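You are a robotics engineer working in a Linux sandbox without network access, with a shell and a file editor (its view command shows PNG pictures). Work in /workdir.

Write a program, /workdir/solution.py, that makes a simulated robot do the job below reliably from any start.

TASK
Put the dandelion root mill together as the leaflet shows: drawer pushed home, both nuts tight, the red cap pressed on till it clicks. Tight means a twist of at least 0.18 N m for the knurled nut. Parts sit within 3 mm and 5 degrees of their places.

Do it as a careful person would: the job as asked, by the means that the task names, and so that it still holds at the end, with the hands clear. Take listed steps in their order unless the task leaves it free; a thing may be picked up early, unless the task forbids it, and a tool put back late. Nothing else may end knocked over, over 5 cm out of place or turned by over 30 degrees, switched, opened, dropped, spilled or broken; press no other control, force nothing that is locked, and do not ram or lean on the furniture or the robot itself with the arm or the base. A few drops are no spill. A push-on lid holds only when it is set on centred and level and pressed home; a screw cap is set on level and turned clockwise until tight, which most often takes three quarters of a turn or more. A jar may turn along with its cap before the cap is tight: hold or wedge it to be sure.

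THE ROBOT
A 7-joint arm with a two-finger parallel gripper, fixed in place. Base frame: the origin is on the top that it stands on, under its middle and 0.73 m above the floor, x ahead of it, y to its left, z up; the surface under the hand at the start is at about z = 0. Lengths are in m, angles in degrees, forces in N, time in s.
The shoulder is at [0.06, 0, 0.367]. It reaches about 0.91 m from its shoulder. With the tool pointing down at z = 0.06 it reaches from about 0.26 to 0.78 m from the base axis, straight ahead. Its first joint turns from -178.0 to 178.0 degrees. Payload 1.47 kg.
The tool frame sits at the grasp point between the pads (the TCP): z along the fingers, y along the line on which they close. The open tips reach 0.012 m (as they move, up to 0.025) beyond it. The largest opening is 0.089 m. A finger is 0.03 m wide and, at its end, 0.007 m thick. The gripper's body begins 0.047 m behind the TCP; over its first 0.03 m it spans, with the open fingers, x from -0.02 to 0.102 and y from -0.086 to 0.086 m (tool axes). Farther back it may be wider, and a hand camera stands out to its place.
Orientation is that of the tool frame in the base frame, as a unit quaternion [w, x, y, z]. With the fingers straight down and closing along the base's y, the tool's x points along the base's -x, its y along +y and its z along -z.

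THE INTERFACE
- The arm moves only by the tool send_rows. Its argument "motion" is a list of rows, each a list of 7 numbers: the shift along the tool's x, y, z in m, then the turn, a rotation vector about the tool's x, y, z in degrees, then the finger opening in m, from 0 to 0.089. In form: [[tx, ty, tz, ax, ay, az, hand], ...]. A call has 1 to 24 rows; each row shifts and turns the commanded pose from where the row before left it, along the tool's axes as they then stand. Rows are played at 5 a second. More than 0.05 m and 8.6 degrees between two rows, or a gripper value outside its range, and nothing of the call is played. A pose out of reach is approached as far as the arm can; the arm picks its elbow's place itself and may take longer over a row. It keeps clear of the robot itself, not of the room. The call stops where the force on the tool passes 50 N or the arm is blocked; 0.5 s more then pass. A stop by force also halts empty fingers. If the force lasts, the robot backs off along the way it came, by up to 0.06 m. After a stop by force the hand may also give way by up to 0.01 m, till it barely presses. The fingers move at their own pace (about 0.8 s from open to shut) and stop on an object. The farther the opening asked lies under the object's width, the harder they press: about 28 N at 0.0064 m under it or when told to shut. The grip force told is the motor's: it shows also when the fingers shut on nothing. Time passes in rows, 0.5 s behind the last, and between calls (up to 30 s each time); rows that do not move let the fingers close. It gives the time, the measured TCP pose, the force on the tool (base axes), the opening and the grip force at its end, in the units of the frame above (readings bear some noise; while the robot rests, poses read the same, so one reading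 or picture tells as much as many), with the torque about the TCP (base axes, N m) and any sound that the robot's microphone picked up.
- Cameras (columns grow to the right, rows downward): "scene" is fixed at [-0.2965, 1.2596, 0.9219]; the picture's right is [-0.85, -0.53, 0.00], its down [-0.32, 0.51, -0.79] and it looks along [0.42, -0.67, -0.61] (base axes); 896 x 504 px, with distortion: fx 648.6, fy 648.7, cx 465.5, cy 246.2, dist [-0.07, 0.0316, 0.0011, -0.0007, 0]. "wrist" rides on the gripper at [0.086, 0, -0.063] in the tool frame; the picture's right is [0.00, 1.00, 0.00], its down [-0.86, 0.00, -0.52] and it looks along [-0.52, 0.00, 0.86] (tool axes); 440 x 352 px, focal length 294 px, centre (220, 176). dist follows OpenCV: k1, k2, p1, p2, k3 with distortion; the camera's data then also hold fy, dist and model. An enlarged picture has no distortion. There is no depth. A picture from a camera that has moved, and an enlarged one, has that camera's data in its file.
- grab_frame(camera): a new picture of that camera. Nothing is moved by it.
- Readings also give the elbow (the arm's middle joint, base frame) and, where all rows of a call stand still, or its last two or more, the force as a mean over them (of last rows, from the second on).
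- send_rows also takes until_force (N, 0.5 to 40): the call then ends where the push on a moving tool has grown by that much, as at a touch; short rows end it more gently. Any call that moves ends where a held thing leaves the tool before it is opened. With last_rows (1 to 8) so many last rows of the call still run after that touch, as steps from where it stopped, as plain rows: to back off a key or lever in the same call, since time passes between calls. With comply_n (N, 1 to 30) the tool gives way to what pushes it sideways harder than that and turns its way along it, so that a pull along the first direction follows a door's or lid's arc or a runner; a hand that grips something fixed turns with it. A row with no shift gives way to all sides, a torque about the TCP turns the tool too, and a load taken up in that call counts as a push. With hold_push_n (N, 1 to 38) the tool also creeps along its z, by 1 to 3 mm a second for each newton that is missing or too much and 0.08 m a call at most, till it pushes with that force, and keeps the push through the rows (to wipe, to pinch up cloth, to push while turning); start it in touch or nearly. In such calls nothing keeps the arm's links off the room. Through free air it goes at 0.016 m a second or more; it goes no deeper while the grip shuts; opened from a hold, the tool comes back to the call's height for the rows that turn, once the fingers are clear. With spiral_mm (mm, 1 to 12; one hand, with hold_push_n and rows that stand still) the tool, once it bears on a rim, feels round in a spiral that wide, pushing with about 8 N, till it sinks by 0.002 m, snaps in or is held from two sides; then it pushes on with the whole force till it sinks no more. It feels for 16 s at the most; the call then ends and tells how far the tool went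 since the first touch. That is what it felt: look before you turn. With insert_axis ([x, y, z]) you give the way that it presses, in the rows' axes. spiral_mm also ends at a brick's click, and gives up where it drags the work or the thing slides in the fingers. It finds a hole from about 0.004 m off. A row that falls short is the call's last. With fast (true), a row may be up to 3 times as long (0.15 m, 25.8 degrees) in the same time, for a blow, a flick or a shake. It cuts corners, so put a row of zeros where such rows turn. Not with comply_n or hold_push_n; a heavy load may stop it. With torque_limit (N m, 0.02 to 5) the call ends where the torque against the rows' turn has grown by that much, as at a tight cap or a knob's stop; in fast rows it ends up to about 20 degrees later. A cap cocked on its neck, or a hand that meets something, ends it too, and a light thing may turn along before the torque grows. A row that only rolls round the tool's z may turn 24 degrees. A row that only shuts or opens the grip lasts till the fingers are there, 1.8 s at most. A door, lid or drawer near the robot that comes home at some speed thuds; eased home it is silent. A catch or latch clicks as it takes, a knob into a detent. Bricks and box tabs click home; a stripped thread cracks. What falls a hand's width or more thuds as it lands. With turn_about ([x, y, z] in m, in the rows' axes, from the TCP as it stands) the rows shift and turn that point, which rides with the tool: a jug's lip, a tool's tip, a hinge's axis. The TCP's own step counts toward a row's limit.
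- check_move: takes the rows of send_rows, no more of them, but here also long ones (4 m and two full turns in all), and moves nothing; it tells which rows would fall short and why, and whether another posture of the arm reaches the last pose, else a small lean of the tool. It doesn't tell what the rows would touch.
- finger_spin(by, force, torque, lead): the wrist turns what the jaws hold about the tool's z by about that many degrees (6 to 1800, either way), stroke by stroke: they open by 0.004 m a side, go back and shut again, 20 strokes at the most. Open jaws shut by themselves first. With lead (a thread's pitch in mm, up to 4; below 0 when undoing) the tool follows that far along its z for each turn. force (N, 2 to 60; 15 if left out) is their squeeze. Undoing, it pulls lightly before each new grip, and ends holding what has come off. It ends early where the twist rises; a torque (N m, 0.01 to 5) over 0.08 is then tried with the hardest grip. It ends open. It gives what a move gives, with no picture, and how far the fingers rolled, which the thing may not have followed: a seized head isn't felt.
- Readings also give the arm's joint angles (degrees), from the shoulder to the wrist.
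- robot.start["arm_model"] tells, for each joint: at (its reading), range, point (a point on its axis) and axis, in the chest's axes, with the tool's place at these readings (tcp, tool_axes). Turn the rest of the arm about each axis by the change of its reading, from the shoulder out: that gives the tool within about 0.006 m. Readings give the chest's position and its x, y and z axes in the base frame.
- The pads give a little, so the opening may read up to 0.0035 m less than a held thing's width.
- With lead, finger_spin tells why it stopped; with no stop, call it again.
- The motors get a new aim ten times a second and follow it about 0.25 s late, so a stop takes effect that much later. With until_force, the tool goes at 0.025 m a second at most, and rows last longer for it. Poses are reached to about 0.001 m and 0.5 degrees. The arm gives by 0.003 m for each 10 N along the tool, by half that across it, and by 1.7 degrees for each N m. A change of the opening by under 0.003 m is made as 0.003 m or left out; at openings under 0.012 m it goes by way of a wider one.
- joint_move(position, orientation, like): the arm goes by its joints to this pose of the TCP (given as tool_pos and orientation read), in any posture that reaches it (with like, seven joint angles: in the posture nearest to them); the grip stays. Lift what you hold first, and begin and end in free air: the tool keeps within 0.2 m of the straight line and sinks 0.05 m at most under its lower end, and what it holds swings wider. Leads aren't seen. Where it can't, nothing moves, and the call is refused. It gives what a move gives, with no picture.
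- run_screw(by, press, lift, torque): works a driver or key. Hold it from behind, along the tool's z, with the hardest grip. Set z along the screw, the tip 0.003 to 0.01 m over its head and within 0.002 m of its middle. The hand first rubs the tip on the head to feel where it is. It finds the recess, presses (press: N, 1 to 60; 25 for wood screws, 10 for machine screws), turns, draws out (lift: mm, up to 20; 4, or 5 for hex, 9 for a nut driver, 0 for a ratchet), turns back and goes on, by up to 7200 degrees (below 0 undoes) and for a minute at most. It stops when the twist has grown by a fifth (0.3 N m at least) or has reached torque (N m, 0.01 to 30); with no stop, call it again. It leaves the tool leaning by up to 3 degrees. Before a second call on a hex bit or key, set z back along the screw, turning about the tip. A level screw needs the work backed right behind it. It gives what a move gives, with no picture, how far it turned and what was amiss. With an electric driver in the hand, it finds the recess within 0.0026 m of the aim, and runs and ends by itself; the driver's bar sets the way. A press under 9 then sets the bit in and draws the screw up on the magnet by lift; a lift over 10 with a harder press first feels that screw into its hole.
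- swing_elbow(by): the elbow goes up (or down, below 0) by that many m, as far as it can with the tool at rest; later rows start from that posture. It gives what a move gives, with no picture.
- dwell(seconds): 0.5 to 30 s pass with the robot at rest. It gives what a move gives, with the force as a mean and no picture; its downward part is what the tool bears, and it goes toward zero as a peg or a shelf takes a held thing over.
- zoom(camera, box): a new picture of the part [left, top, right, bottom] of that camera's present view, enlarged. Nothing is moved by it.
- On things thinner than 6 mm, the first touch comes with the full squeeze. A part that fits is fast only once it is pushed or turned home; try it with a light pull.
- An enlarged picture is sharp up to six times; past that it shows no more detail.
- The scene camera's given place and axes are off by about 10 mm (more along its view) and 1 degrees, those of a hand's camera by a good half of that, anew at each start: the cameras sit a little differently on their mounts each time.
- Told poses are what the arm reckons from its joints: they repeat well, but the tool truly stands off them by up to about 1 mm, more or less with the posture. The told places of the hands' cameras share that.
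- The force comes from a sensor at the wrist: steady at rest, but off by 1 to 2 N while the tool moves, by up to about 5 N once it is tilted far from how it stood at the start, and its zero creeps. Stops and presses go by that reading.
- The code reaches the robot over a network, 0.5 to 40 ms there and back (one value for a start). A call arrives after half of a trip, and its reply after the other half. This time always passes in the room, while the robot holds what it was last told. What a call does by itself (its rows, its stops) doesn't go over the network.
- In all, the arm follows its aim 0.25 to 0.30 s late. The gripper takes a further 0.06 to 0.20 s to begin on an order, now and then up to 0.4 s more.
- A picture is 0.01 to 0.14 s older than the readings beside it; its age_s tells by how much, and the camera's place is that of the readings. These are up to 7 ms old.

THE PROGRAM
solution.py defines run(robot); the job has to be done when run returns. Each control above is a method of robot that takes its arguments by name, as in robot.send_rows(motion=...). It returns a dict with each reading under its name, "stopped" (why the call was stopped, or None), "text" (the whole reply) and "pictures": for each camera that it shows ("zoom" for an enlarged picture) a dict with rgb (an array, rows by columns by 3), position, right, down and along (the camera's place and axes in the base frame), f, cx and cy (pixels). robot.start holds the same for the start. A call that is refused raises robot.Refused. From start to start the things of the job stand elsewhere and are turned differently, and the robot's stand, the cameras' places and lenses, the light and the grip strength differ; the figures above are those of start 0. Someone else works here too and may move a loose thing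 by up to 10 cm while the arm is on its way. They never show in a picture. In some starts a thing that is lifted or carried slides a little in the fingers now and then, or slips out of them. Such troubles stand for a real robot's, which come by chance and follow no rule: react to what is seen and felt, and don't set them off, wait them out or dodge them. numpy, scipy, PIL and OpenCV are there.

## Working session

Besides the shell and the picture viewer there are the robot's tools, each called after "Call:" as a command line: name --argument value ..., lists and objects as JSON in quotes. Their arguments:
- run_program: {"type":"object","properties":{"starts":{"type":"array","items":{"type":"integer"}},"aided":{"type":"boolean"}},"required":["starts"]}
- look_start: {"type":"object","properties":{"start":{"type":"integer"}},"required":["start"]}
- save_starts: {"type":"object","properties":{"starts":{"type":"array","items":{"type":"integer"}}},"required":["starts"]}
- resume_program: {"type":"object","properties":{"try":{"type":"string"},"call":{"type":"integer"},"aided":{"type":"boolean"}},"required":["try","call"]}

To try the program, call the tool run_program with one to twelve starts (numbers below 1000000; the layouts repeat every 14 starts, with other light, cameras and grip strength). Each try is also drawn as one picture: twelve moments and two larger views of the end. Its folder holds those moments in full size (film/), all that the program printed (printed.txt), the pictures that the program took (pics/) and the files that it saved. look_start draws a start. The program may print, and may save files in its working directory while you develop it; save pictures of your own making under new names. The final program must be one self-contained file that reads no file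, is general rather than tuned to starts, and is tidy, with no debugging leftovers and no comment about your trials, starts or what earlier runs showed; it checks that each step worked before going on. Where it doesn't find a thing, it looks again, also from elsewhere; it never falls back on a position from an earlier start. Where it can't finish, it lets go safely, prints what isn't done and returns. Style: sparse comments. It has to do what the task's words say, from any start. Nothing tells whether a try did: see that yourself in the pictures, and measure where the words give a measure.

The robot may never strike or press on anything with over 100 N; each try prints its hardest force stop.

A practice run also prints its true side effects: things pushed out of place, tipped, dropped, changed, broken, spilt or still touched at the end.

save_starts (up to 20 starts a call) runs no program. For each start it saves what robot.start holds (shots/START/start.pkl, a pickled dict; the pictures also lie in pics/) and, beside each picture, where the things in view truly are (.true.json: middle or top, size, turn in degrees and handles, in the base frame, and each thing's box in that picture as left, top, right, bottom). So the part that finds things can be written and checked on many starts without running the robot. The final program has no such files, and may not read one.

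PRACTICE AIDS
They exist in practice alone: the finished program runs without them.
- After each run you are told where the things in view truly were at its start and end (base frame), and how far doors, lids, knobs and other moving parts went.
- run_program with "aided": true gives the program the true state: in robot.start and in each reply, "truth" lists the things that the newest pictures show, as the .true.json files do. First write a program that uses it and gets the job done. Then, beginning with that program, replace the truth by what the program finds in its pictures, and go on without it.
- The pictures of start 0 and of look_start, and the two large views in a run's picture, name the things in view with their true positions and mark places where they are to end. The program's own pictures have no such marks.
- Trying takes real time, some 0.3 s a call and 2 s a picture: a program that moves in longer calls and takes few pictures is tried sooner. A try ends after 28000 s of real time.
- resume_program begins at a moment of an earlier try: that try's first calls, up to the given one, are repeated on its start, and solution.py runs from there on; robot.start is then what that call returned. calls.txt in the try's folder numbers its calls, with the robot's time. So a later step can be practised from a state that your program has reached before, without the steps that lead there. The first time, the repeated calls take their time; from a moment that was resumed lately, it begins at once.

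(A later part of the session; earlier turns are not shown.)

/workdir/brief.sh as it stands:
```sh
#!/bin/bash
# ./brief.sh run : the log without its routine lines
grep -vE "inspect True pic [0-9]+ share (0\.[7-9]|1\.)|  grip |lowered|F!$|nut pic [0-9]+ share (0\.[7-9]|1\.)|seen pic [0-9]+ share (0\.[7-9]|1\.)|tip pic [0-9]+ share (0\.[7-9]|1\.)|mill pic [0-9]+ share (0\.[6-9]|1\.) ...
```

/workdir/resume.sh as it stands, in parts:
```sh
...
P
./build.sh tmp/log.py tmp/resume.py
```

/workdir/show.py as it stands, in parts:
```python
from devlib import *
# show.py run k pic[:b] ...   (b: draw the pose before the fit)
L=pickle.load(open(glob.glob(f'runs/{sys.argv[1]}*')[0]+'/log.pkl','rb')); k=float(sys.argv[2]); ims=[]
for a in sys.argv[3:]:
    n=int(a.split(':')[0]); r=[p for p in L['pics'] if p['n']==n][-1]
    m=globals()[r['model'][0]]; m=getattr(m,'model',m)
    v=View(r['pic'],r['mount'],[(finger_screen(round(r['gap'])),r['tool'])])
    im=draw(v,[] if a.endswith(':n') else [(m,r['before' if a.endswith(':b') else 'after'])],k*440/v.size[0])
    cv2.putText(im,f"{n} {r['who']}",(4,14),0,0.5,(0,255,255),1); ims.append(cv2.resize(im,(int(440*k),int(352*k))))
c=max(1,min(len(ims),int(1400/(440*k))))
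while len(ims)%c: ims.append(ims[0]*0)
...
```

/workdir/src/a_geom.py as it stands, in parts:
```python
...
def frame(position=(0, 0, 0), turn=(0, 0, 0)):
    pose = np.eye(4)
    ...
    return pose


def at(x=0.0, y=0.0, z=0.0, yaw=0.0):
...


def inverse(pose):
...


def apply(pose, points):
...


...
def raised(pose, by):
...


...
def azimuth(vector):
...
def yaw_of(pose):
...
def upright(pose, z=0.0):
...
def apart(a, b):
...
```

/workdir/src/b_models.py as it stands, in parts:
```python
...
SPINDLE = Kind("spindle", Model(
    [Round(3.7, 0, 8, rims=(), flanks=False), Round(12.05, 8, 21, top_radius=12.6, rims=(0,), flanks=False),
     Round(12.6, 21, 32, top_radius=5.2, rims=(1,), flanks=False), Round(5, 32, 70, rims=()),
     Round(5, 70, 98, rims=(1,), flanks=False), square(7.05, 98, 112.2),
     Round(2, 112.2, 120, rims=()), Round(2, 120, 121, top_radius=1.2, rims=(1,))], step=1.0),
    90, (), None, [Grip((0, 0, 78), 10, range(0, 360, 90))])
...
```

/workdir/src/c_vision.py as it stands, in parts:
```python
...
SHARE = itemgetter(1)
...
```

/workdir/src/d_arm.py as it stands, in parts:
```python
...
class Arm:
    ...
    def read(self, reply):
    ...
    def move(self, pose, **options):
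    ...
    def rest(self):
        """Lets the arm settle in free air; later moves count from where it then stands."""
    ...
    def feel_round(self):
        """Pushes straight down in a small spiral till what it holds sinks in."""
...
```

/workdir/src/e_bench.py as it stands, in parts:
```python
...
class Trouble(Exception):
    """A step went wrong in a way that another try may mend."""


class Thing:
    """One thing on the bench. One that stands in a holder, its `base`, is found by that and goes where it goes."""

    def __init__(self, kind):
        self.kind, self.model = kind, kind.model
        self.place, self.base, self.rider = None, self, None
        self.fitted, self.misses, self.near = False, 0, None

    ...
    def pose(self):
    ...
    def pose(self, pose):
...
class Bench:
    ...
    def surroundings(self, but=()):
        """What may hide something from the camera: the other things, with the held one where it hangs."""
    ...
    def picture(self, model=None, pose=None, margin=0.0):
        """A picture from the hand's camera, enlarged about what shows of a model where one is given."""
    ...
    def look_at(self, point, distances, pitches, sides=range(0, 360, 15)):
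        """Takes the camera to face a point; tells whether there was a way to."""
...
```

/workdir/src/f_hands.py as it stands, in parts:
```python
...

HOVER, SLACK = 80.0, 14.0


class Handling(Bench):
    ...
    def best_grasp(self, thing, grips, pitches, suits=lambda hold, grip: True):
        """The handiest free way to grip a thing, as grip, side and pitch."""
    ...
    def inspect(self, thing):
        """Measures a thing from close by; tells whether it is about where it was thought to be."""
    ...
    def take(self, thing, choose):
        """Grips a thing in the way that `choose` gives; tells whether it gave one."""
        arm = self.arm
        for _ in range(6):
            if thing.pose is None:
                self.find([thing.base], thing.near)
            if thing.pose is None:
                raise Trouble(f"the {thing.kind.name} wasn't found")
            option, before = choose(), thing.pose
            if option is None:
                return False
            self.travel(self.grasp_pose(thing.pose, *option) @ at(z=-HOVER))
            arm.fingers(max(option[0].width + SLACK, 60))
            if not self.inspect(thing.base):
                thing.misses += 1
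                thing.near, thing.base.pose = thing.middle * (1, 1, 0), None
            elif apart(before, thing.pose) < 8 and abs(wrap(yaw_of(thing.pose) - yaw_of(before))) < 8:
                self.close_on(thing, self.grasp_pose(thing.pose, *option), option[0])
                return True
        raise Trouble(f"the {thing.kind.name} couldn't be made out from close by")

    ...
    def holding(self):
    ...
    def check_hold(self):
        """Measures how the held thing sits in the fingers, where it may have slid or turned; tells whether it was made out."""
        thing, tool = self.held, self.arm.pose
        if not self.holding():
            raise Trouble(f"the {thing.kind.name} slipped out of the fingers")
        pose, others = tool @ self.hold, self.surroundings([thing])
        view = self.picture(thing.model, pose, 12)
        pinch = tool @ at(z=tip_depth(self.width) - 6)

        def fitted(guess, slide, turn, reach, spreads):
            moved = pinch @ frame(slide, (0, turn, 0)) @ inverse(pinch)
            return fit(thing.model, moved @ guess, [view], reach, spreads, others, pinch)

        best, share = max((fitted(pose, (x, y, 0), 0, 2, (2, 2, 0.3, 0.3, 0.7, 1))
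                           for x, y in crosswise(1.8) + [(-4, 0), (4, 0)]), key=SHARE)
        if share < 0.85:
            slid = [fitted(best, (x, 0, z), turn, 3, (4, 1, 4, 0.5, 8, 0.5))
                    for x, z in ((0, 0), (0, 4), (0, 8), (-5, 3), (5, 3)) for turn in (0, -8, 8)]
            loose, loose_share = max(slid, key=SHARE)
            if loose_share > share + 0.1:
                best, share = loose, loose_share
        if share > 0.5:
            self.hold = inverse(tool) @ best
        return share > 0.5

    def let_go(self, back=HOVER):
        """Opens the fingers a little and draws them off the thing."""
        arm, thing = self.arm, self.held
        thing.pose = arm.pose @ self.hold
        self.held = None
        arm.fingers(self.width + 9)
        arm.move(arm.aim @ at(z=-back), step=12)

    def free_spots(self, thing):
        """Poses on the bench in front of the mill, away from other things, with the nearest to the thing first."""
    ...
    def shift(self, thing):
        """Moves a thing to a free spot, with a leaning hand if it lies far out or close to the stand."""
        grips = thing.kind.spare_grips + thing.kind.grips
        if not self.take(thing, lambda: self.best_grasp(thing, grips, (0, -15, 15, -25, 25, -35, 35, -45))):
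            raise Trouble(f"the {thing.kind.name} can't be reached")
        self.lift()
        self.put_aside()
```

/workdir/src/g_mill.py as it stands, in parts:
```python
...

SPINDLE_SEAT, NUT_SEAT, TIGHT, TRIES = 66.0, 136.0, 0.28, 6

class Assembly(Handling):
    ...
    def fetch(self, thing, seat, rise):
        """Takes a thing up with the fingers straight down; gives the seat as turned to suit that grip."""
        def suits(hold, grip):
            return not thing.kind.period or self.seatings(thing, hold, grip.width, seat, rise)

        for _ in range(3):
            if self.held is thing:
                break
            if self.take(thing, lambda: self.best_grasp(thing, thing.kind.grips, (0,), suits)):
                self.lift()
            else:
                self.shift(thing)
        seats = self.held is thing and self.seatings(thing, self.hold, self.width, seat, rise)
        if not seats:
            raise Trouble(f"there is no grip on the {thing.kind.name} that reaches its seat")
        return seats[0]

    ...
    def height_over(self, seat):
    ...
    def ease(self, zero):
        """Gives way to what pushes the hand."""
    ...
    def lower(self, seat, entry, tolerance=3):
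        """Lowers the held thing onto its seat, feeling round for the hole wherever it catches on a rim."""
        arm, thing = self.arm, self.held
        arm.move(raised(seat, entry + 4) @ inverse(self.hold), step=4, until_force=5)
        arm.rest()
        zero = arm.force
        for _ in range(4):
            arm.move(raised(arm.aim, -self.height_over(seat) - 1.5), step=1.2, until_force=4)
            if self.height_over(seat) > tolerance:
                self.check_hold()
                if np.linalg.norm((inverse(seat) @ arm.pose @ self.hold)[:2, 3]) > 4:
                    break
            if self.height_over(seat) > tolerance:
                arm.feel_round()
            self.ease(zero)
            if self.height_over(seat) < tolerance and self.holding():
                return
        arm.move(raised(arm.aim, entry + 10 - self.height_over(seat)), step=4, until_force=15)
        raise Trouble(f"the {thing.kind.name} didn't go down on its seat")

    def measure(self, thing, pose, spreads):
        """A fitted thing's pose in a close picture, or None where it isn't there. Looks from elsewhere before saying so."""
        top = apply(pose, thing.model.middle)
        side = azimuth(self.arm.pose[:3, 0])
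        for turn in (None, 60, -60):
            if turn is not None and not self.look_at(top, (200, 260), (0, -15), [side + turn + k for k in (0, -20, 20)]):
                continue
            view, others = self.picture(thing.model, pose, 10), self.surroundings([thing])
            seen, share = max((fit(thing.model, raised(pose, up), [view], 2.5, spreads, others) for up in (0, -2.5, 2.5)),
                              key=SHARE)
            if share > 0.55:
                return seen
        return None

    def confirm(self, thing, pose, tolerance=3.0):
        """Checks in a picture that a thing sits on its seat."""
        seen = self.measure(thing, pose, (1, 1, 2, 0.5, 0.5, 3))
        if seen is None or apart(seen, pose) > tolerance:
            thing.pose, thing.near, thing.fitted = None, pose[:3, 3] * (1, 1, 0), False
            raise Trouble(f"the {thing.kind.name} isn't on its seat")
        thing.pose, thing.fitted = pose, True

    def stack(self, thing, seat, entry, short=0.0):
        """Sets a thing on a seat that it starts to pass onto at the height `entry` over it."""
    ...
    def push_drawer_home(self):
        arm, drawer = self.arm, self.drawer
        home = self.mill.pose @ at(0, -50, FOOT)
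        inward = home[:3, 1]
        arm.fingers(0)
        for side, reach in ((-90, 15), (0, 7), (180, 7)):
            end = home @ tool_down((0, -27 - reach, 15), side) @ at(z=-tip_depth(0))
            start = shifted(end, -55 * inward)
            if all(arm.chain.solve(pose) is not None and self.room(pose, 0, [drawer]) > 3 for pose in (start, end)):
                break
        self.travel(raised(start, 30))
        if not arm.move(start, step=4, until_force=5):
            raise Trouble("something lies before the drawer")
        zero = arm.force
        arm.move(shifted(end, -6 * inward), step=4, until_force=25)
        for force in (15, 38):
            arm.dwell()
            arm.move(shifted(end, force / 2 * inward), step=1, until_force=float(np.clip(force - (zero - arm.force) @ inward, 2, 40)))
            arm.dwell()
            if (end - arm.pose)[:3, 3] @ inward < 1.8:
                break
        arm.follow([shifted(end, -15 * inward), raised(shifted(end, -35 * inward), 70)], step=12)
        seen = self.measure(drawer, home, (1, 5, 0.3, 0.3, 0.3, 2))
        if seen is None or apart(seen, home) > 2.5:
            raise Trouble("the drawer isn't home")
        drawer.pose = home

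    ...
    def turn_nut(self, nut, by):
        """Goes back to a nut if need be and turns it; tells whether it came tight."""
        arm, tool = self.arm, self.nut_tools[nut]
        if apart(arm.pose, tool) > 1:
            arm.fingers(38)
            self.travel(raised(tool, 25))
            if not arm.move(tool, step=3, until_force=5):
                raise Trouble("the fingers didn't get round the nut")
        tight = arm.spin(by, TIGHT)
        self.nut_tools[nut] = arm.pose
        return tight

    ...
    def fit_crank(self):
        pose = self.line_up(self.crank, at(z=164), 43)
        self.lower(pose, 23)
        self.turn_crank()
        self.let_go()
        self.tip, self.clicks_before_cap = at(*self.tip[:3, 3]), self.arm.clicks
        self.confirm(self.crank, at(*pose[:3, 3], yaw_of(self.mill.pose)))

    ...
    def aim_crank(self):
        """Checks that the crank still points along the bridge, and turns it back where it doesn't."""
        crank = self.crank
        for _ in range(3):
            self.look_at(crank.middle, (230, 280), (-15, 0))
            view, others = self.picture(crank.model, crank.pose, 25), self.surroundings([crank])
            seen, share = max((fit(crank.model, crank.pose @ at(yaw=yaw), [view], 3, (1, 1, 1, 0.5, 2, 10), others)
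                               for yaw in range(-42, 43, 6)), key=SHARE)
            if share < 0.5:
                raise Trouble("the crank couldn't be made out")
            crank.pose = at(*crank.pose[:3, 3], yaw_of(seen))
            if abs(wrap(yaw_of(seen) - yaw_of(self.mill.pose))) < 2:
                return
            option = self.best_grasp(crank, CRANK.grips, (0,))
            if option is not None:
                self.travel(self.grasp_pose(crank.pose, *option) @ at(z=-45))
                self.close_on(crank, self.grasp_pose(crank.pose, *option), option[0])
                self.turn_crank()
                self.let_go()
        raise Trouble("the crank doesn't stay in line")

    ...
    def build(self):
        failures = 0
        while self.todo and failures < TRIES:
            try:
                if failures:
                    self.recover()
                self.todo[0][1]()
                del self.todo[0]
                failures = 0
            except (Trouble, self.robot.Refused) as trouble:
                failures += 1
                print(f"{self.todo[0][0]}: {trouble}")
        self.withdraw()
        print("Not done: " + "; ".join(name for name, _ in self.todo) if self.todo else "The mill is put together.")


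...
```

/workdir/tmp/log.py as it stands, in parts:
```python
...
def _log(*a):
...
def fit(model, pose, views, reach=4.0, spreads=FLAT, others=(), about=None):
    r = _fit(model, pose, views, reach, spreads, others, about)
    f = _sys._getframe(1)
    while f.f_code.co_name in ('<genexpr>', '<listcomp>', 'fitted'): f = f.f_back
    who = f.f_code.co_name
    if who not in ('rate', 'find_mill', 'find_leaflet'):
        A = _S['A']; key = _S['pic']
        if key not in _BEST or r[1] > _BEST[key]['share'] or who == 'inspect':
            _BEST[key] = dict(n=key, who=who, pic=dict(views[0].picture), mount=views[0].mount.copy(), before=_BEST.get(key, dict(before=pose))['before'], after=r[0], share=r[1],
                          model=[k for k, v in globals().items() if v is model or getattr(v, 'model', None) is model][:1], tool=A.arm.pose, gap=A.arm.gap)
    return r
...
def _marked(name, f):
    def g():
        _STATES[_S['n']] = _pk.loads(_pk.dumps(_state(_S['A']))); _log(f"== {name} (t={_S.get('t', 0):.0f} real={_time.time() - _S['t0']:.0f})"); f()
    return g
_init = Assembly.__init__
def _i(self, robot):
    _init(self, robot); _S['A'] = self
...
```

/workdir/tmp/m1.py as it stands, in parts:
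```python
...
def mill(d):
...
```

```bash
cd /workdir && cp -r src tmp/src_014 && python3 - <<'E'
import re
def sub(f,a,b,n=1):
    s=open(f).read(); assert s.count(a)>=1,(f,a); open(f,'w').write(s.replace(a,b) if n==0 else s.replace(a,b,n))
g='src/g_mill.py'; h='src/f_hands.py'
# lowering: a second, firmer push before any spiral
sub(g,'''        for _ in range(4):
            arm.move(raised(arm.aim, -self.height_over(seat) - 1.5), step=1.2, until_force=4)
            if self.height_over(seat) > tolerance:
                self.check_hold()
                if np.linalg.norm((inverse(seat) @ arm.pose @ self.hold)[:2, 3]) > 4:
                    break
            if self.height_over(seat) > tolerance:
                arm.feel_round()
            self.ease(zero)
            if self.height_over(seat) < tolerance and self.holding():
                return
''','''        for force in (4, 8, 8, 8, 8, 8):
            height = self.height_over(seat)
            arm.move(raised(arm.aim, -height - 1.5), step=1.2, until_force=force)
            if self.height_over(seat) > max(tolerance, height - 1.5):
                self.check_hold()
                if np.linalg.norm((inverse(seat) @ arm.pose @ self.hold)[:2, 3]) > 4:
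                    break
                if self.height_over(seat) > tolerance:
                    arm.feel_round()
            self.ease(zero)
            if self.height_over(seat) < tolerance and self.holding():
                return
''')
sub(g,'''    def measure(self, thing, pose, spreads):
        """A fitted thing's pose in a close picture, or None where it isn't there. Looks from elsewhere before saying so."""
        top = apply(pose, thing.model.middle)
        side = azimuth(self.arm.pose[:3, 0])
        for turn in (None, 60, -60):
            if turn is not None and not self.look_at(top, (200, 260), (0, -15), [side + turn + k for k in (0, -20, 20)]):
                continue
            view, others = self.picture(thing.model, pose, 10), self.surroundings([thing])
            seen, share = max((fit(thing.model, raised(pose, up), [view], 2.5, spreads, others) for up in (0, -2.5, 2.5)),
                              key=SHARE)
            if share > 0.55:
                return seen
        return None

    def confirm(self, thing, pose, tolerance=3.0):
        """Checks in a picture that a thing sits on its seat."""
        seen = self.measure(thing, pose, (1, 1, 2, 0.5, 0.5, 3))
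        if seen is None or apart(seen, pose) > tolerance:
            thing.pose, thing.near, thing.fitted = None, pose[:3, 3] * (1, 1, 0), False
            raise Trouble(f"the {thing.kind.name} isn't on its seat")
        thing.pose, thing.fitted = pose, True
''','''    def measure(self, thing, pose, spreads):
        """A fitted thing's pose in close pictures, or None. Looks from elsewhere while it seems to be off its seat."""
        top, side, seen = apply(pose, thing.model.middle), azimuth(self.arm.pose[:3, 0]), None
        for turn in (None, 70, -70):
            if turn is not None and not self.look_at(top, (200, 260), (0, -15), [side + turn + k for k in (0, -20, 20)]):
                continue
            view, others = self.picture(thing.model, pose, 10), self.surroundings([thing])
            fitted, share = max((fit(thing.model, raised(pose, up), [view], 2.5, spreads, others) for up in (0, -2.5, 2.5, 6)),
                                key=SHARE)
            if share > 0.5:
                seen = fitted
                if apart(seen, pose) < PLAY:
                    break
        return seen

    def confirm(self, thing, pose):
        """Checks in a picture that a thing sits on its seat."""
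        seen = self.measure(thing, pose, (1, 1, 1.5, 1, 1.5, 3))
        thing.fitted = seen is not None and apart(seen, pose) < PLAY
        thing.pose, thing.near = pose if thing.fitted else seen, pose[:3, 3] * (1, 1, 0)
        if not thing.fitted:
            raise Trouble(f"the {thing.kind.name} isn't on its seat")
''')
sub(g,"SPINDLE_SEAT, NUT_SEAT, TIGHT, TRIES = 66.0, 136.0, 0.28, 6","SPINDLE_SEAT, NUT_SEAT, PLAY, TIGHT, TRIES = 66.0, 136.0, 2.8, 0.28, 6\nDROOP = frame((0, 0, 0.7), (0, 4, 0))")
sub(g,"seen is None or apart(seen, home) > 2.5","seen is None or apart(seen, home) > PLAY")
sub(g,"self.confirm(self.crank, at(*pose[:3, 3], yaw_of(self.mill.pose)))","self.confirm(self.crank, at(*pose[:3, 3], yaw_of(self.mill.pose)) @ DROOP)")
sub(g,'''            seen, share = max((fit(crank.model, crank.pose @ at(yaw=yaw), [view], 3, (1, 1, 1, 0.5, 2, 10), others)
                               for yaw in range(-42, 43, 6)), key=SHARE)
            if share < 0.5:
                raise Trouble("the crank couldn't be made out")
            crank.pose = at(*crank.pose[:3, 3], yaw_of(seen))
''','''            seen, share = max((fit(crank.model, upright(crank.pose, 164) @ at(yaw=yaw) @ DROOP, [view], 3, (1, 1, 1, 1, 2, 10), others)
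                               for yaw in range(-42, 43, 6)), key=SHARE)
            if share < 0.4:
                raise Trouble("the crank couldn't be made out")
            crank.pose = at(*crank.pose[:2, 3], 164, yaw_of(seen))
''')
sub(g,'''        self.nut_tools[nut] = arm.pose
        return tight''','''        self.nut_tools[nut] = raised(arm.pose, max(0.0, NUT_SEAT + 29 - arm.pose[2, 3]))
        return tight''')
sub(g,'''            if self.take(thing, lambda: self.best_grasp(thing, thing.kind.grips, (0,), suits)):''','''            if self.take(thing, lambda: self.best_grasp(thing, thing.kind.grips, LEANS if thing is self.spindle else (0,), suits)):''')
sub(h,"HOVER, SLACK = 80.0, 14.0","HOVER, SLACK = 80.0, 14.0\nLEANS = (0, -15, 15, -25, 25, -35, 35, -45)")
sub(h,"self.best_grasp(thing, grips, (0, -15, 15, -25, 25, -35, 35, -45))","self.best_grasp(thing, grips, LEANS)")
sub(h,"            if not self.inspect(thing.base):","            if thing.pose[2, 3] < 30 and not self.inspect(thing.base):")
sub(h,'''            slid = [fitted(best, (x, 0, z), turn, 3, (4, 1, 4, 0.5, 8, 0.5))
                    for x, z in ((0, 0), (0, 4), (0, 8), (-5, 3), (5, 3)) for turn in (0, -8, 8)]
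''','''            slides = [(0, 0, z) for z in range(0, 37 if thing.kind is SPINDLE else 13, 4)] + [(-5, 0, 3), (5, 0, 3)]
            slid = [fitted(best, slide, turn, 3, (4, 1, 4, 0.5, 8, 0.5)) for slide in slides for turn in (0, -8, 8)]
''')
sub(h,'''        arm.move(arm.aim @ at(z=-back), step=12)
''','''        arm.move(arm.aim @ at(z=-back), step=12)
        arm.rest()
''')
# dev logger
l='tmp/log.py'
sub(l," or who == 'inspect':",":")
sub(l,"_log(f\"== {name} (t={_S.get('t', 0):.0f} real={_time.time() - _S['t0']:.0f})\"); f()","_log(f\"== {name} (t={_S.get('t', 0):.0f} real={_time.time() - _S['t0']:.0f})\")\n        try: f()\n        except Trouble: raise\n        except Exception: _log(_tb.format_exc()); raise")
E
sed -i 's/        self.find(\[thing.base\], thing.near)/        self.find([thing.base], thing.near)/' src/f_hands.py
python3 - <<'E'
def sub(f,a,b):
    s=open(f).read(); assert a in s,(f,a); open(f,'w').write(s.replace(a,b,1))
sub('/workdir/src/e_bench.py','''    """A step went wrong in a way that another try may mend."""
''','''    """A step went wrong in a way that another try may mend."""

    weight = 1


class Lost(Trouble):
    """A thing wasn't found anywhere."""

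    weight = 3
''')
sub('/workdir/src/f_hands.py','''raise Trouble(f"the {thing.kind.name} wasn't found")''','''raise Lost(f"the {thing.kind.name} wasn't found")''')
sub('/workdir/src/g_mill.py','''                failures += 1
''','''                failures += getattr(trouble, "weight", 1)
''')
E
./build.sh tmp/log.py
```

```text
1742 solution.py
```

Call:
run_program --starts '[20,21,22,23,24,25,26,27]'

```text
start 20: the program ran to its end; ended at 701 s after 523 calls; force stops 0; side effects: ml nut0 is still touched; picture: runs/015_start20/film.png
truly, at the start (base frame, m): grounds drawer middle [0.246, -0.108, 0.024], turned 11.0 degrees; ring burr middle [0.177, -0.567, 0.011], turned -63.0 degrees; burr spindle middle [0.377, -0.531, 0.073], turned -108.0 degrees; mill hopper middle [0.192, -0.406, 0.023], turned -84.0 degrees; bearing bridge middle [0.369, -0.634, 0.01], turned 162.0 degrees; spacer collar middle [0.506, -0.272, 0.008], turned 11.0 degrees; mill crank middle [0.111, -0.696, 0.017], turned -175.0 degrees; knurled nut middle [0.46, -0.613, 0.008], turned 178.0 degrees; knurled nut middle [0.257, -0.607, 0.008], turned 51.0 degrees; spindle cap middle [0.343, -0.22, 0.009], turned 84.0 degrees; flower sign middle [0.415, 0.075, 0.038], turned -90.0 degrees; lettuce sign middle [0.359, 0.075, 0.038], turned -90.0 degrees; leaf sign middle [0.415, 0.135, 0.038], turned -90.0 degrees; root sign middle [0.359, 0.135, 0.038], turned -90.0 degrees; sign holder middle [0.387, 0.105, 0.01], turned -90.0 degrees; lettuce heart middle [0.242, 0.07, 0.014], turned -6.0 degrees
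truly, at the end (base frame, m): grounds drawer middle [0.353, -0.37, 0.034], turned -90.0 degrees; ring burr middle [0.372, -0.37, 0.085], turned -30.0 degrees; burr spindle middle [0.372, -0.37, 0.127], turned -180.0 degrees; mill hopper middle [0.372, -0.37, 0.105], turned -122.0 degrees; bearing bridge middle [0.372, -0.369, 0.138], turned 89.0 degrees; spacer collar middle [0.506, -0.272, 0.008], turned 11.0 degrees; mill crank middle [0.111, -0.696, 0.017], turned -175.0 degrees; knurled nut middle [0.394, -0.636, 0.306], turned 164.0 degrees; knurled nut middle [0.257, -0.607, 0.008], turned 51.0 degrees; spindle cap middle [0.343, -0.22, 0.009], turned 84.0 degrees; mill leaflet middle [0.592, -0.638, 0.133], turned -92.0 degrees; spindle holder middle [0.377, -0.531, 0.01], turned -108.0 degrees
the left nut: the arm didn't get where it was sent (stopped in row 4: the held thing left the tool; the commanded pose is now the measured one)
the left nut: the nut isn't on its stud
the left nut: the nut wasn't found
the left nut: the nut wasn't found
Not done: the left nut; the left nut run down; the right nut; both nuts tight; the collar; the crank; the cap; the cap pressed on; the crank in line with the bridge

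start 21: the program ran to its end; ended at 1022 s after 378 calls; force stops 0; side effects: none; picture: runs/015_start21/film.png
truly, at the start (base frame, m): grounds drawer middle [0.062, 0.287, 0.024], turned -170.0 degrees; ring burr middle [0.349, 0.207, 0.011], turned 81.0 degrees; burr spindle middle [0.469, 0.366, 0.073], turned 0.0 degrees; mill hopper middle [0.149, 0.503, 0.023], turned -126.0 degrees; bearing bridge middle [0.456, 0.253, 0.01], turned -70.0 degrees; spacer collar middle [0.208, 0.276, 0.008], turned -87.0 degrees; mill crank middle [0.574, 0.273, 0.017], turned 108.0 degrees; knurled nut middle [0.342, 0.554, 0.008], turned -20.0 degrees; knurled nut middle [0.337, 0.138, 0.008], turned 110.0 degrees; spindle cap middle [0.271, 0.485, 0.009], turned 126.0 degrees; spindle holder middle [0.469, 0.366, 0.01], turned 0.0 degrees
truly, at the end (base frame, m): grounds drawer middle [0.32, 0.353, 0.034], turned 0.0 degrees; ring burr middle [0.32, 0.372, 0.085], turned 60.0 degrees; burr spindle middle [0.32, 0.372, 0.127], turned 89.0 degrees; mill hopper middle [0.319, 0.372, 0.105], turned -150.0 degrees; bearing bridge middle [0.32, 0.372, 0.138], turned 179.0 degrees; spacer collar middle [0.32, 0.372, 0.156], turned -17.0 degrees; mill crank middle [0.361, 0.372, 0.178], turned -1.0 degrees; knurled nut middle [0.367, 0.372, 0.143], turned 100.0 degrees; knurled nut middle [0.273, 0.372, 0.144], turned 158.0 degrees; spindle cap middle [0.321, 0.372, 0.188], turned 124.0 degrees; spindle holder middle [0.469, 0.366, 0.01], turned 0.0 degrees; mill leaflet middle [0.61, 0.591, 0.133], turned 0.0 degrees
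the left nut: the arm didn't get where it was sent (stopped in row 5: the held thing left the tool; the commanded pose is now the measured one)
The mill is put together.

start 22: the program ran to its end; ended at 1063 s after 361 calls; force stops 0; side effects: none; picture: runs/015_start22/film.png
truly, at the start (base frame, m): grounds drawer middle [0.26, 0.197, 0.024], turned 49.0 degrees; ring burr middle [0.708, 0.286, 0.011], turned 110.0 degrees; burr spindle middle [0.592, 0.387, 0.073], turned -8.0 degrees; mill hopper middle [0.155, 0.322, 0.023], turned 87.0 degrees; bearing bridge middle [0.516, 0.122, 0.01], turned 40.0 degrees; spacer collar middle [0.2, 0.452, 0.008], turned 154.0 degrees; mill crank middle [0.733, 0.38, 0.017], turned -151.0 degrees; knurled nut middle [0.429, 0.177, 0.008], turned 67.0 degrees; knurled nut middle [0.645, 0.254, 0.008], turned 45.0 degrees; spindle cap middle [0.29, 0.41, 0.009], turned -101.0 degrees
truly, at the end (base frame, m): grounds drawer middle [0.42, 0.353, 0.034], turned 0.0 degrees; ring burr middle [0.42, 0.372, 0.085], turned 120.0 degrees; burr spindle middle [0.42, 0.372, 0.127], turned 90.0 degrees; mill hopper middle [0.421, 0.372, 0.105], turned 58.0 degrees; bearing bridge middle [0.419, 0.372, 0.138], turned 0.0 degrees; spacer collar middle [0.42, 0.372, 0.156], turned 120.0 degrees; mill crank middle [0.46, 0.372, 0.179], turned 0.0 degrees; knurled nut middle [0.467, 0.372, 0.143], turned 48.0 degrees; knurled nut middle [0.373, 0.372, 0.144], turned 87.0 degrees; spindle cap middle [0.42, 0.372, 0.188], turned -109.0 degrees; spindle holder middle [0.592, 0.387, 0.01], turned -8.0 degrees; mill leaflet middle [0.718, 0.572, 0.133], turned 4.0 degrees
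The mill is put together.

start 23: the program ran to its end; ended at 1041 s after 462 calls; force stops 0; side effects: none; picture: runs/015_start23/film.png
truly, at the start (base frame, m): grounds drawer middle [0.226, 0.147, 0.024], turned -5.0 degrees; ring burr middle [0.44, 0.084, 0.011], turned -134.0 degrees; burr spindle middle [0.506, 0.32, 0.073], turned 14.0 degrees; mill hopper middle [0.207, 0.459, 0.023], turned 161.0 degrees; bearing bridge middle [0.616, 0.196, 0.01], turned 156.0 degrees; spacer collar middle [0.206, 0.278, 0.008], turned 143.0 degrees; mill crank middle [0.656, 0.393, 0.017], turned 9.0 degrees; knurled nut middle [0.507, 0.408, 0.008], turned -74.0 degrees; knurled nut middle [0.755, 0.27, 0.008], turned 158.0 degrees; spindle cap middle [0.054, 0.464, 0.009], turned -179.0 degrees
truly, at the end (base frame, m): grounds drawer middle [0.371, 0.303, 0.034], turned 0.0 degrees; ring burr middle [0.37, 0.322, 0.085], turned -120.0 degrees; burr spindle middle [0.371, 0.322, 0.127], turned 91.0 degrees; mill hopper middle [0.371, 0.323, 0.105], turned 124.0 degrees; bearing bridge middle [0.371, 0.322, 0.138], turned 180.0 degrees; spacer collar middle [0.371, 0.322, 0.156], turned 128.0 degrees; mill crank middle [0.412, 0.323, 0.178], turned 1.0 degrees; knurled nut middle [0.323, 0.322, 0.144], turned 26.0 degrees; knurled nut middle [0.417, 0.322, 0.143], turned 153.0 degrees; spindle cap middle [0.372, 0.322, 0.188], turned 134.0 degrees; spindle holder middle [0.506, 0.319, 0.01], turned 14.0 degrees; mill leaflet middle [0.645, 0.544, 0.133], turned 1.0 degrees
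the drawer in its slot: the drawer wasn't gripped
the right nut: the nut has slid in the fingers
The mill is put together.

start 24: the program ran to its end; ended at 1155 s after 543 calls; force stops 0; side effects: none; picture: runs/015_start24/film.png
truly, at the start (base frame, m): grounds drawer middle [0.227, 0.271, 0.024], turned 105.0 degrees; ring burr middle [0.491, 0.18, 0.011], turned 143.0 degrees; burr spindle middle [0.6, 0.393, 0.073], turned 16.0 degrees; mill hopper middle [0.24, 0.393, 0.023], turned 72.0 degrees; bearing bridge middle [0.713, 0.276, 0.01], turned -180.0 degrees; spacer collar middle [0.338, 0.207, 0.008], turned -161.0 degrees; mill crank middle [0.397, 0.525, 0.017], turned -123.0 degrees; knurled nut middle [0.565, 0.302, 0.008], turned 66.0 degrees; knurled nut middle [0.674, 0.109, 0.008], turned 155.0 degrees; spindle cap middle [0.397, 0.114, 0.009], turned -65.0 degrees
truly, at the end (base frame, m): grounds drawer middle [0.42, 0.353, 0.034], turned 0.0 degrees; ring burr middle [0.42, 0.372, 0.085], turned 180.0 degrees; burr spindle middle [0.42, 0.372, 0.127], turned 90.0 degrees; mill hopper middle [0.421, 0.373, 0.105], turned 58.0 degrees; bearing bridge middle [0.421, 0.372, 0.138], turned 179.0 degrees; spacer collar middle [0.421, 0.372, 0.156], turned -159.0 degrees; mill crank middle [0.418, 0.521, 0.012], turned -131.0 degrees; knurled nut middle [0.373, 0.372, 0.144], turned 109.0 degrees; knurled nut middle [0.467, 0.372, 0.143], turned 142.0 degrees
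the crank: the arm didn't get where it was sent (stopped in row 5: the held thing left the tool; the commanded pose is now the measured one)
the crank: the crank wasn't found
the crank: the crank wasn't found
Not done: the crank; the cap; the cap pressed on; the crank in line with the bridge

start 25: the program ran to its end; ended at 1358 s after 575 calls; force stops 0; side effects: ml crank is still touched; picture: runs/015_start25/film.png
truly, at the start (base frame, m): grounds drawer middle [0.149, 0.271, 0.024], turned 37.0 degrees; ring burr middle [0.493, 0.284, 0.011], turned -93.0 degrees; burr spindle middle [0.511, 0.366, 0.073], turned 13.0 degrees; mill hopper middle [0.212, 0.429, 0.023], turned -81.0 degrees; bearing bridge middle [0.437, 0.178, 0.01], turned -31.0 degrees; spacer collar middle [0.323, 0.248, 0.008], turned -126.0 degrees; mill crank middle [0.542, 0.063, 0.017], turned 74.0 degrees; knurled nut middle [0.719, 0.202, 0.008], turned 76.0 degrees; knurled nut middle [0.707, 0.334, 0.008], turned -82.0 degrees; spindle cap middle [0.348, 0.157, 0.009], turned 35.0 degrees
truly, at the end (base frame, m): grounds drawer middle [0.369, 0.353, 0.034], turned 0.0 degrees; ring burr middle [0.371, 0.372, 0.085], turned 0.0 degrees; burr spindle middle [0.371, 0.372, 0.127], turned 100.0 degrees; mill hopper middle [0.37, 0.372, 0.105], turned -110.0 degrees; bearing bridge middle [0.371, 0.372, 0.138], turned -1.0 degrees; spacer collar middle [0.371, 0.373, 0.156], turned -38.0 degrees; mill crank middle [0.407, 0.361, 0.321], turned -21.0 degrees; knurled nut middle [0.323, 0.372, 0.144], turned -161.0 degrees; knurled nut middle [0.417, 0.372, 0.143], turned -87.0 degrees; spindle cap middle [0.348, 0.157, 0.009], turned 35.0 degrees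; spindle holder middle [0.511, 0.365, 0.01], turned 13.0 degrees; mill leaflet middle [0.654, 0.598, 0.133], turned 0.0 degrees
the crank: the crank didn't go down on its seat
the crank: the crank didn't go down on its seat
the crank: the crank didn't go down on its seat
the crank: the crank didn't go down on its seat
the crank: the crank didn't go down on its seat
the crank: the crank didn't go down on its seat
Not done: the crank; the cap; the cap pressed on; the crank in line with the bridge

start 26: the program ran to its end; ended at 1152 s after 367 calls; force stops 0; side effects: none; picture: runs/015_start26/film.png
truly, at the start (base frame, m): grounds drawer middle [0.07, 0.446, 0.024], turned -109.0 degrees; ring burr middle [0.499, 0.216, 0.011], turned 161.0 degrees; burr spindle middle [0.451, 0.399, 0.073], turned 2.0 degrees; mill hopper middle [0.195, 0.409, 0.023], turned -12.0 degrees; bearing bridge middle [0.62, 0.213, 0.01], turned -36.0 degrees; spacer collar middle [0.329, 0.157, 0.008], turned 59.0 degrees; mill crank middle [0.559, 0.374, 0.017], turned 130.0 degrees; knurled nut middle [0.713, 0.344, 0.008], turned 156.0 degrees; knurled nut middle [0.343, 0.213, 0.008], turned 17.0 degrees; spindle cap middle [0.046, 0.286, 0.009], turned 92.0 degrees; spindle holder middle [0.451, 0.399, 0.01], turned 2.0 degrees; mill leaflet middle [0.635, 0.583, 0.133], turned 3.0 degrees
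truly, at the end (base frame, m): grounds drawer middle [0.319, 0.353, 0.034], turned 0.0 degrees; ring burr middle [0.321, 0.372, 0.085], turned 180.0 degrees; burr spindle middle [0.321, 0.372, 0.127], turned 91.0 degrees; mill hopper middle [0.32, 0.371, 0.105], turned 18.0 degrees; bearing bridge middle [0.321, 0.372, 0.138], turned 0.0 degrees; spacer collar middle [0.322, 0.372, 0.156], turned 90.0 degrees; mill crank middle [0.363, 0.373, 0.178], turned 1.0 degrees; knurled nut middle [0.273, 0.372, 0.144], turned -104.0 degrees; knurled nut middle [0.367, 0.372, 0.144], turned -10.0 degrees; spindle cap middle [0.323, 0.372, 0.188], turned 60.0 degrees; spindle holder middle [0.451, 0.398, 0.01], turned 2.0 degrees; mill leaflet middle [0.635, 0.583, 0.133], turned 3.0 degrees
The mill is put together.

start 27: the program ran to its end; ended at 1191 s after 391 calls; force stops 0; side effects: none; picture: runs/015_start27/film.png
truly, at the start (base frame, m): grounds drawer middle [0.202, 0.278, 0.024], turned 10.0 degrees; ring burr middle [0.515, 0.22, 0.011], turned -55.0 degrees; burr spindle middle [0.585, 0.355, 0.073], turned 6.0 degrees; mill hopper middle [0.105, 0.402, 0.023], turned 147.0 degrees; bearing bridge middle [0.794, 0.266, 0.01], turned -93.0 degrees; spacer collar middle [0.491, 0.122, 0.008], turned 95.0 degrees; mill crank middle [0.748, 0.401, 0.017], turned 139.0 degrees; knurled nut middle [0.647, 0.277, 0.008], turned -13.0 degrees; knurled nut middle [0.314, 0.219, 0.008], turned -118.0 degrees; spindle cap middle [0.053, 0.259, 0.009], turned -56.0 degrees
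truly, at the end (base frame, m): grounds drawer middle [0.419, 0.353, 0.034], turned 0.0 degrees; ring burr middle [0.421, 0.372, 0.085], turned -60.0 degrees; burr spindle middle [0.421, 0.372, 0.127], turned 91.0 degrees; mill hopper middle [0.421, 0.372, 0.105], turned 107.0 degrees; bearing bridge middle [0.42, 0.372, 0.138], turned 179.0 degrees; spacer collar middle [0.421, 0.372, 0.156], turned 131.0 degrees; mill crank middle [0.462, 0.373, 0.178], turned 1.0 degrees; knurled nut middle [0.467, 0.372, 0.143], turned -40.0 degrees; knurled nut middle [0.373, 0.372, 0.144], turned -71.0 degrees; spindle cap middle [0.422, 0.372, 0.188], turned -108.0 degrees; spindle holder middle [0.585, 0.355, 0.01], turned 6.0 degrees; mill leaflet middle [0.726, 0.591, 0.133], turned 0.0 degrees
The mill is put together.
```

```bash
cd /workdir && for s in 20 24 25; do echo "#### $s"; ./brief.sh 015_start$s 200 | grep -v "elbow" | tail -n +8 | awk '/TROUBLE/{f=1} {a[NR]=$0} f&&!p{for(i=NR-5;i<NR;i++)print a[i]; p=1} p{print}' | head -48; done
```

```text
#### 20
250 == the left nut (t=414 real=587)
250 shift nut
258 grip [-5.6 0 29.8] gap 26.0 q [-8.1 -5.]
259 put_aside
260 send_r12 m=[228.9 43.5 88.7] F=[-0.6 -0.1 0.1] Tz=0.01 g=15.1 stopped in row 4: the held thing left the tool; the commanded pose is now the measured one
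260 TROUBLE the arm didn't get where it was sent (stopped in row 4: the held thing left the tool; the commanded pose is now the measured one)
260 recover
261 == the left nut (t=431 real=600)
261 find
269 found ('nut', '[274.4 62.8 1.1] yaw 94.4 lean 0.0')
269 shift nut
277 grip [-5.4 0 29.5] gap 25.6 q [-7.5 -11.2]
278 put_aside
282 hold True pic 282 share 0.62 [-4.3 -1.2 30.6] turn [0.2 1. 0.6] gap 25.6 q [-10.7 81.4]
295 grip [0.1 0 29.8] gap 25.6 q [5.5 5.8]
299 hold True pic 299 share 0.74 [-1.4 0.2 32.5] turn [0.1 -1.8 0] gap 25.6 q [16.8 2.]
307 nut pic 307 share 0.36 None
307 TROUBLE the nut isn't on its stud
307 recover
308 == the left nut (t=544 real=720)
308 find
415 found ('nut', None)
415 TROUBLE the nut wasn't found
415 recover
416 == the left nut (t=623 real=843)
416 find
522 found ('nut', None)
522 TROUBLE the nut wasn't found
523 end t 701.3 real 966
#### 24
294 == the collar (t=862 real=1045)
302 grip [0.1 0 29.2] gap 19.6 q [0.8 -1.4]
319 == the crank (t=897 real=1080)
327 grip [-0.2 0 26.2] gap 21.9 q [9.1 5.6]
329 send_r24 m=[-1.5 185.6 198.] F=[0.3 -0.8 -0.8] Tz=0.0 g=13.9 stopped in row 5: the held thing left the tool; the commanded pose is now the measured one
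329 TROUBLE the arm didn't get where it was sent (stopped in row 5: the held thing left the tool; the commanded pose is now the measured one)
329 recover
330 == the crank (t=915 real=1096)
330 find
437 found ('crank', None)
437 TROUBLE the crank wasn't found
437 recover
438 == the crank (t=1038 real=1263)
438 find
542 found ('crank', None)
542 TROUBLE the crank wasn't found
543 end t 1155.3 real 1427
#### 25
364 dwell m=[-1.4 1.6 206.] F=[-0.8 0.7 6.9] Tz=0.01 g=21.9 
365 send_r1 m=[-1.4 1.4 206.1] F=[-0.6 0.8 4.4] Tz=0.0 g=21.9 
368 send_r1 hold_=9,spira=4 m=[-3. 1.5 206.] F=[2. -11.6 11.2] Tz=-0.03 g=21.9 went: [-0.0014, 0.0009, -0.0001]
369 dwell m=[-2.9 1.6 206.] F=[2.6 -11.3 11.1] Tz=-0.03 g=21.9 
370 send_r1 m=[-3.1 1.6 206.] F=[3. -6.8 4.6] Tz=-0.02 g=21.9 
373 TROUBLE the crank didn't go down on its seat
373 recover
374 put_aside
382 == the crank (t=965 real=1242)
391 grip [-0.7 0 26.6] gap 21.9 q [-13.6 -18.5]
397 tip pic 397 share 0.00 [2.3 1.6 66.2] yaw 40.7 lean 0.0
404 send_r1 hold_=9,spira=4 m=[1. 4.1 206.6] F=[0.6 -0.6 4.3] Tz=0.01 g=21.9 went: [-0.0018, 0.0001, -0.0002]
405 dwell m=[1.1 4.1 206.6] F=[0.4 -0.5 4.6] Tz=0.01 g=21.9 
406 send_r1 m=[0.8 4.3 206.6] F=[1.1 -0.4 3.5] Tz=0.01 g=21.9 
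409 send_r1 hold_=9,spira=4 m=[2.9 1.9 206.6] F=[-1.8 1.3 8.7] Tz=-0.01 g=21.9 went: [0.0018, -0.0023, -0.0001]
410 dwell m=[3. 1.8 206.6] F=[-1.9 1.1 8.7] Tz=-0.01 g=21.9 
411 send_r1 m=[2. 1.1 206.4] F=[-0.7 3.1 3.9] Tz=0.0 g=21.9 
414 send_r1 hold_=9,spira=4 m=[-1.8 2.6 206.6] F=[2. -7.3 11.1] Tz=-0.02 g=21.9 went: [-0.0041, 0.0029, -0.0001]
415 dwell m=[-1.6 2.8 206.6] F=[2.2 -7.1 11.1] Tz=-0.02 g=21.9 
416 send_r1 m=[-2. 2.5 206.6] F=[3.9 -3.9 5.1] Tz=0.0 g=21.9 
419 TROUBLE the crank didn't go down on its seat
419 recover
420 put_aside
428 == the crank (t=1070 real=1471)
436 grip [-0.1 0 26.9] gap 21.9 q [-12.1 -15.9]
442 tip pic 442 share 0.00 [2.5 1.7 66.] yaw 40.7 lean 0.0
449 send_r1 hold_=9,spira=4 m=[0.8 3.5 206.5] F=[-0.6 -1.2 8.8] Tz=0.0 g=21.9 went: [-0.0013, 0.0005, -0.0003]
450 dwell m=[0.8 3.5 206.5] F=[-0.6 -1.3 8.9] Tz=-0.01 g=21.9 
451 send_r1 m=[0.5 3.1 206.5] F=[0.4 0.4 4.5] Tz=0.02 g=21.9 
453 hold True pic 453 share 0.93 [-1.5 0.4 27.2] turn [-0.2 -1.1 0.1] gap 21.9 q [-11.4 9.2]
454 send_r1 hold_=9,spira=4 m=[3.4 -1.3 206.4] F=[-1.1 0.1 1.2] Tz=0.0 g=21.9 went: [0.0029, -0.0046, 0.0001] | SANK
458 send_r1 hold_=9,spira=4 m=[2.9 2.9 206.2] F=[-2.6 -0.1 7.8] Tz=0.0 g=21.9 went: [-0.0011, 0.0032, -0.0004]
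459 dwell m=[2.9 2.8 206.2] F=[-2.4 -0.2 7.6] Tz=0.01 g=21.9 
460 send_r1 m=[2.9 2.2 205.9] F=[-1.2 0 4.3] Tz=0.0 g=21.9 
463 send_r1 hold_=9,spira=4 m=[0.2 2.3 206.1] F=[-0.9 -0.9 7.9] Tz=0.0 g=21.9 went: [-0.003, 0.0001, -0.0002]
464 dwell m=[0.2 2.8 206.1] F=[-1.1 -1.2 8.2] Tz=0.0 g=21.9 
465 send_r1 m=[-0.7 2.2 205.9] F=[0.3 -0.7 4.1] Tz=0.02 g=21.9 
468 send_r1 hold_=9,spira=4 m=[-1.9 2.3 206.] F=[1.3 -10.6 11.5] Tz=-0.02 g=21.9 went: [-0.0018, 0.0001, 0.0]
469 dwell m=[-1.6 2.6 206.] F=[1.8 -10.5 11.1] Tz=-0.02 g=21.9 
470 send_r1 m=[-1.9 2.5 206.] F=[3.1 -6.5 5.2] Tz=-0.01 g=21.9 
471 TROUBLE the crank didn't go down on its seat
471 recover
472 put_aside
480 == the crank (t=1204 real=1750)
488 grip [-0.4 0 26.3] gap 21.9 q [-10.4 -13.8]
494 tip pic 494 share 0.00 [2.4 1.8 66.2] yaw 40.7 lean 0.0
501 send_r1 hold_=9,spira=4 m=[-2.4 2.1 206.3] F=[4. -5.3 8.5] Tz=0.0 g=21.9 went: [-0.005, -0.0014, -0.0002]
502 dwell m=[-2.4 2.2 206.3] F=[3.9 -5.3 8.3] Tz=-0.01 g=21.9 
```

```bash
cd /workdir && sed -n '/== the collar/,/TROUBLE/p' runs/015_start25/log.txt | cut -c1-170 | head -30; grep "tip pic" runs/015_start25/log.txt | head -4; ./py show.py 015_start20 1.05 282 299 307:n; cp tmp/m.png tmp/m1.png; ls runs/015_start24/pics | awk -F_ '$1>=330 && $1<345' | grep png | tr '\n' ' '
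```

```text
317 == the collar (t=840 real=1046)
321 inspect True pic 321 share 0.98 [0.6 -0.4 -0.1] [0 0 0]
325 grip [0.3 0 29.] gap 19.7 q [-3.9 107.3]
329 hold True pic 329 share 0.97 [-2.8 0.3 29.] turn [-0.1 -0.1 0] gap 19.7 q [1. 5.9]
331 tip pic 331 share 0.88 [0.5 0.1 66.3] yaw 0.4 lean 0.0
335 send_r14 until=4 m=[1.9 2.1 177.1] F=[0 -0.2 1.5] Tz=0.02 g=19.7 F!
336 lowered [0.3 0.2 148.1] yaw 120.4 lean 0.2
340 seen pic 340 share 1.00 [0.6 0.1 147.9] yaw 120.2 lean 0.2
342 tip pic 342 share 0.87 [0.2 0.1 66.3] yaw -0.0 lean 0.0
342 == the crank (t=878 real=1085)
346 inspect True pic 346 share 0.87 [-0.8 0.2 0] [0 0 0]
350 grip [0.6 0 26.6] gap 21.9 q [-8.1 -82.1]
354 hold True pic 354 share 0.87 [1.2 1.4 27.] turn [-0.1 -0.5 -0.1] gap 21.9 q [-16.1 47.]
356 tip pic 356 share 0.95 [2.2 1.8 66.] yaw 40.6 lean 0.0
359 send_r24 until=4 m=[0.6 2.5 206.2] F=[-0.4 0.1 0.9] Tz=0.01 g=21.9 F!
361 send_r14 until=8 m=[0.7 2.1 206.3] F=[-0.7 -0.4 1.5] Tz=0.01 g=21.9 F!
362 hold True pic 362 share 0.93 [0.1 0.6 27.] turn [-0.2 -0.4 0] gap 21.9 q [-14.3 6.4]
363 send_r1 hold_=9,spira=4 m=[-1.4 1.7 206.] F=[-0.6 0.8 7.3] Tz=0.0 g=21.9 went: [-0.0026, -0.0009, -0.0003]
364 dwell m=[-1.4 1.6 206.] F=[-0.8 0.7 6.9] Tz=0.01 g=21.9 
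365 send_r1 m=[-1.4 1.4 206.1] F=[-0.6 0.8 4.4] Tz=0.0 g=21.9 
366 send_r14 until=8 m=[-1.3 0.7 206.1] F=[-0.4 0.1 1.7] Tz=0.01 g=21.9 F!
367 hold True pic 367 share 0.90 [-0.4 0.4 26.9] turn [0 -0.9 -0.1] gap 21.9 q [-12.5 7.5]
368 send_r1 hold_=9,spira=4 m=[-3. 1.5 206.] F=[2. -11.6 11.2] Tz=-0.03 g=21.9 went: [-0.0014, 0.0009, -0.0001]
369 dwell m=[-2.9 1.6 206.] F=[2.6 -11.3 11.1] Tz=-0.03 g=21.9 
370 send_r1 m=[-3.1 1.6 206.] F=[3. -6.8 4.6] Tz=-0.02 g=21.9 
371 send_r14 until=8 m=[-3. 1.5 206.] F=[-0.2 -0.8 1.7] Tz=0.0 g=21.9 F!
372 hold True pic 372 share 0.88 [-0.3 0.6 26.8] turn [-0.1 -0.2 -0.1] gap 21.9 q [-10.7 9.]
373 TROUBLE the crank didn't go down on its seat
331 tip pic 331 share 0.88 [0.5 0.1 66.3] yaw 0.4 lean 0.0
342 tip pic 342 share 0.87 [0.2 0.1 66.3] yaw -0.0 lean 0.0
356 tip pic 356 share 0.95 [2.2 1.8 66.] yaw 40.6 lean 0.0
397 tip pic 397 share 0.00 [2.3 1.6 66.2] yaw 40.7 lean 0.0
331_wrist.png 332_zoom.png 337_zoom.png 
```

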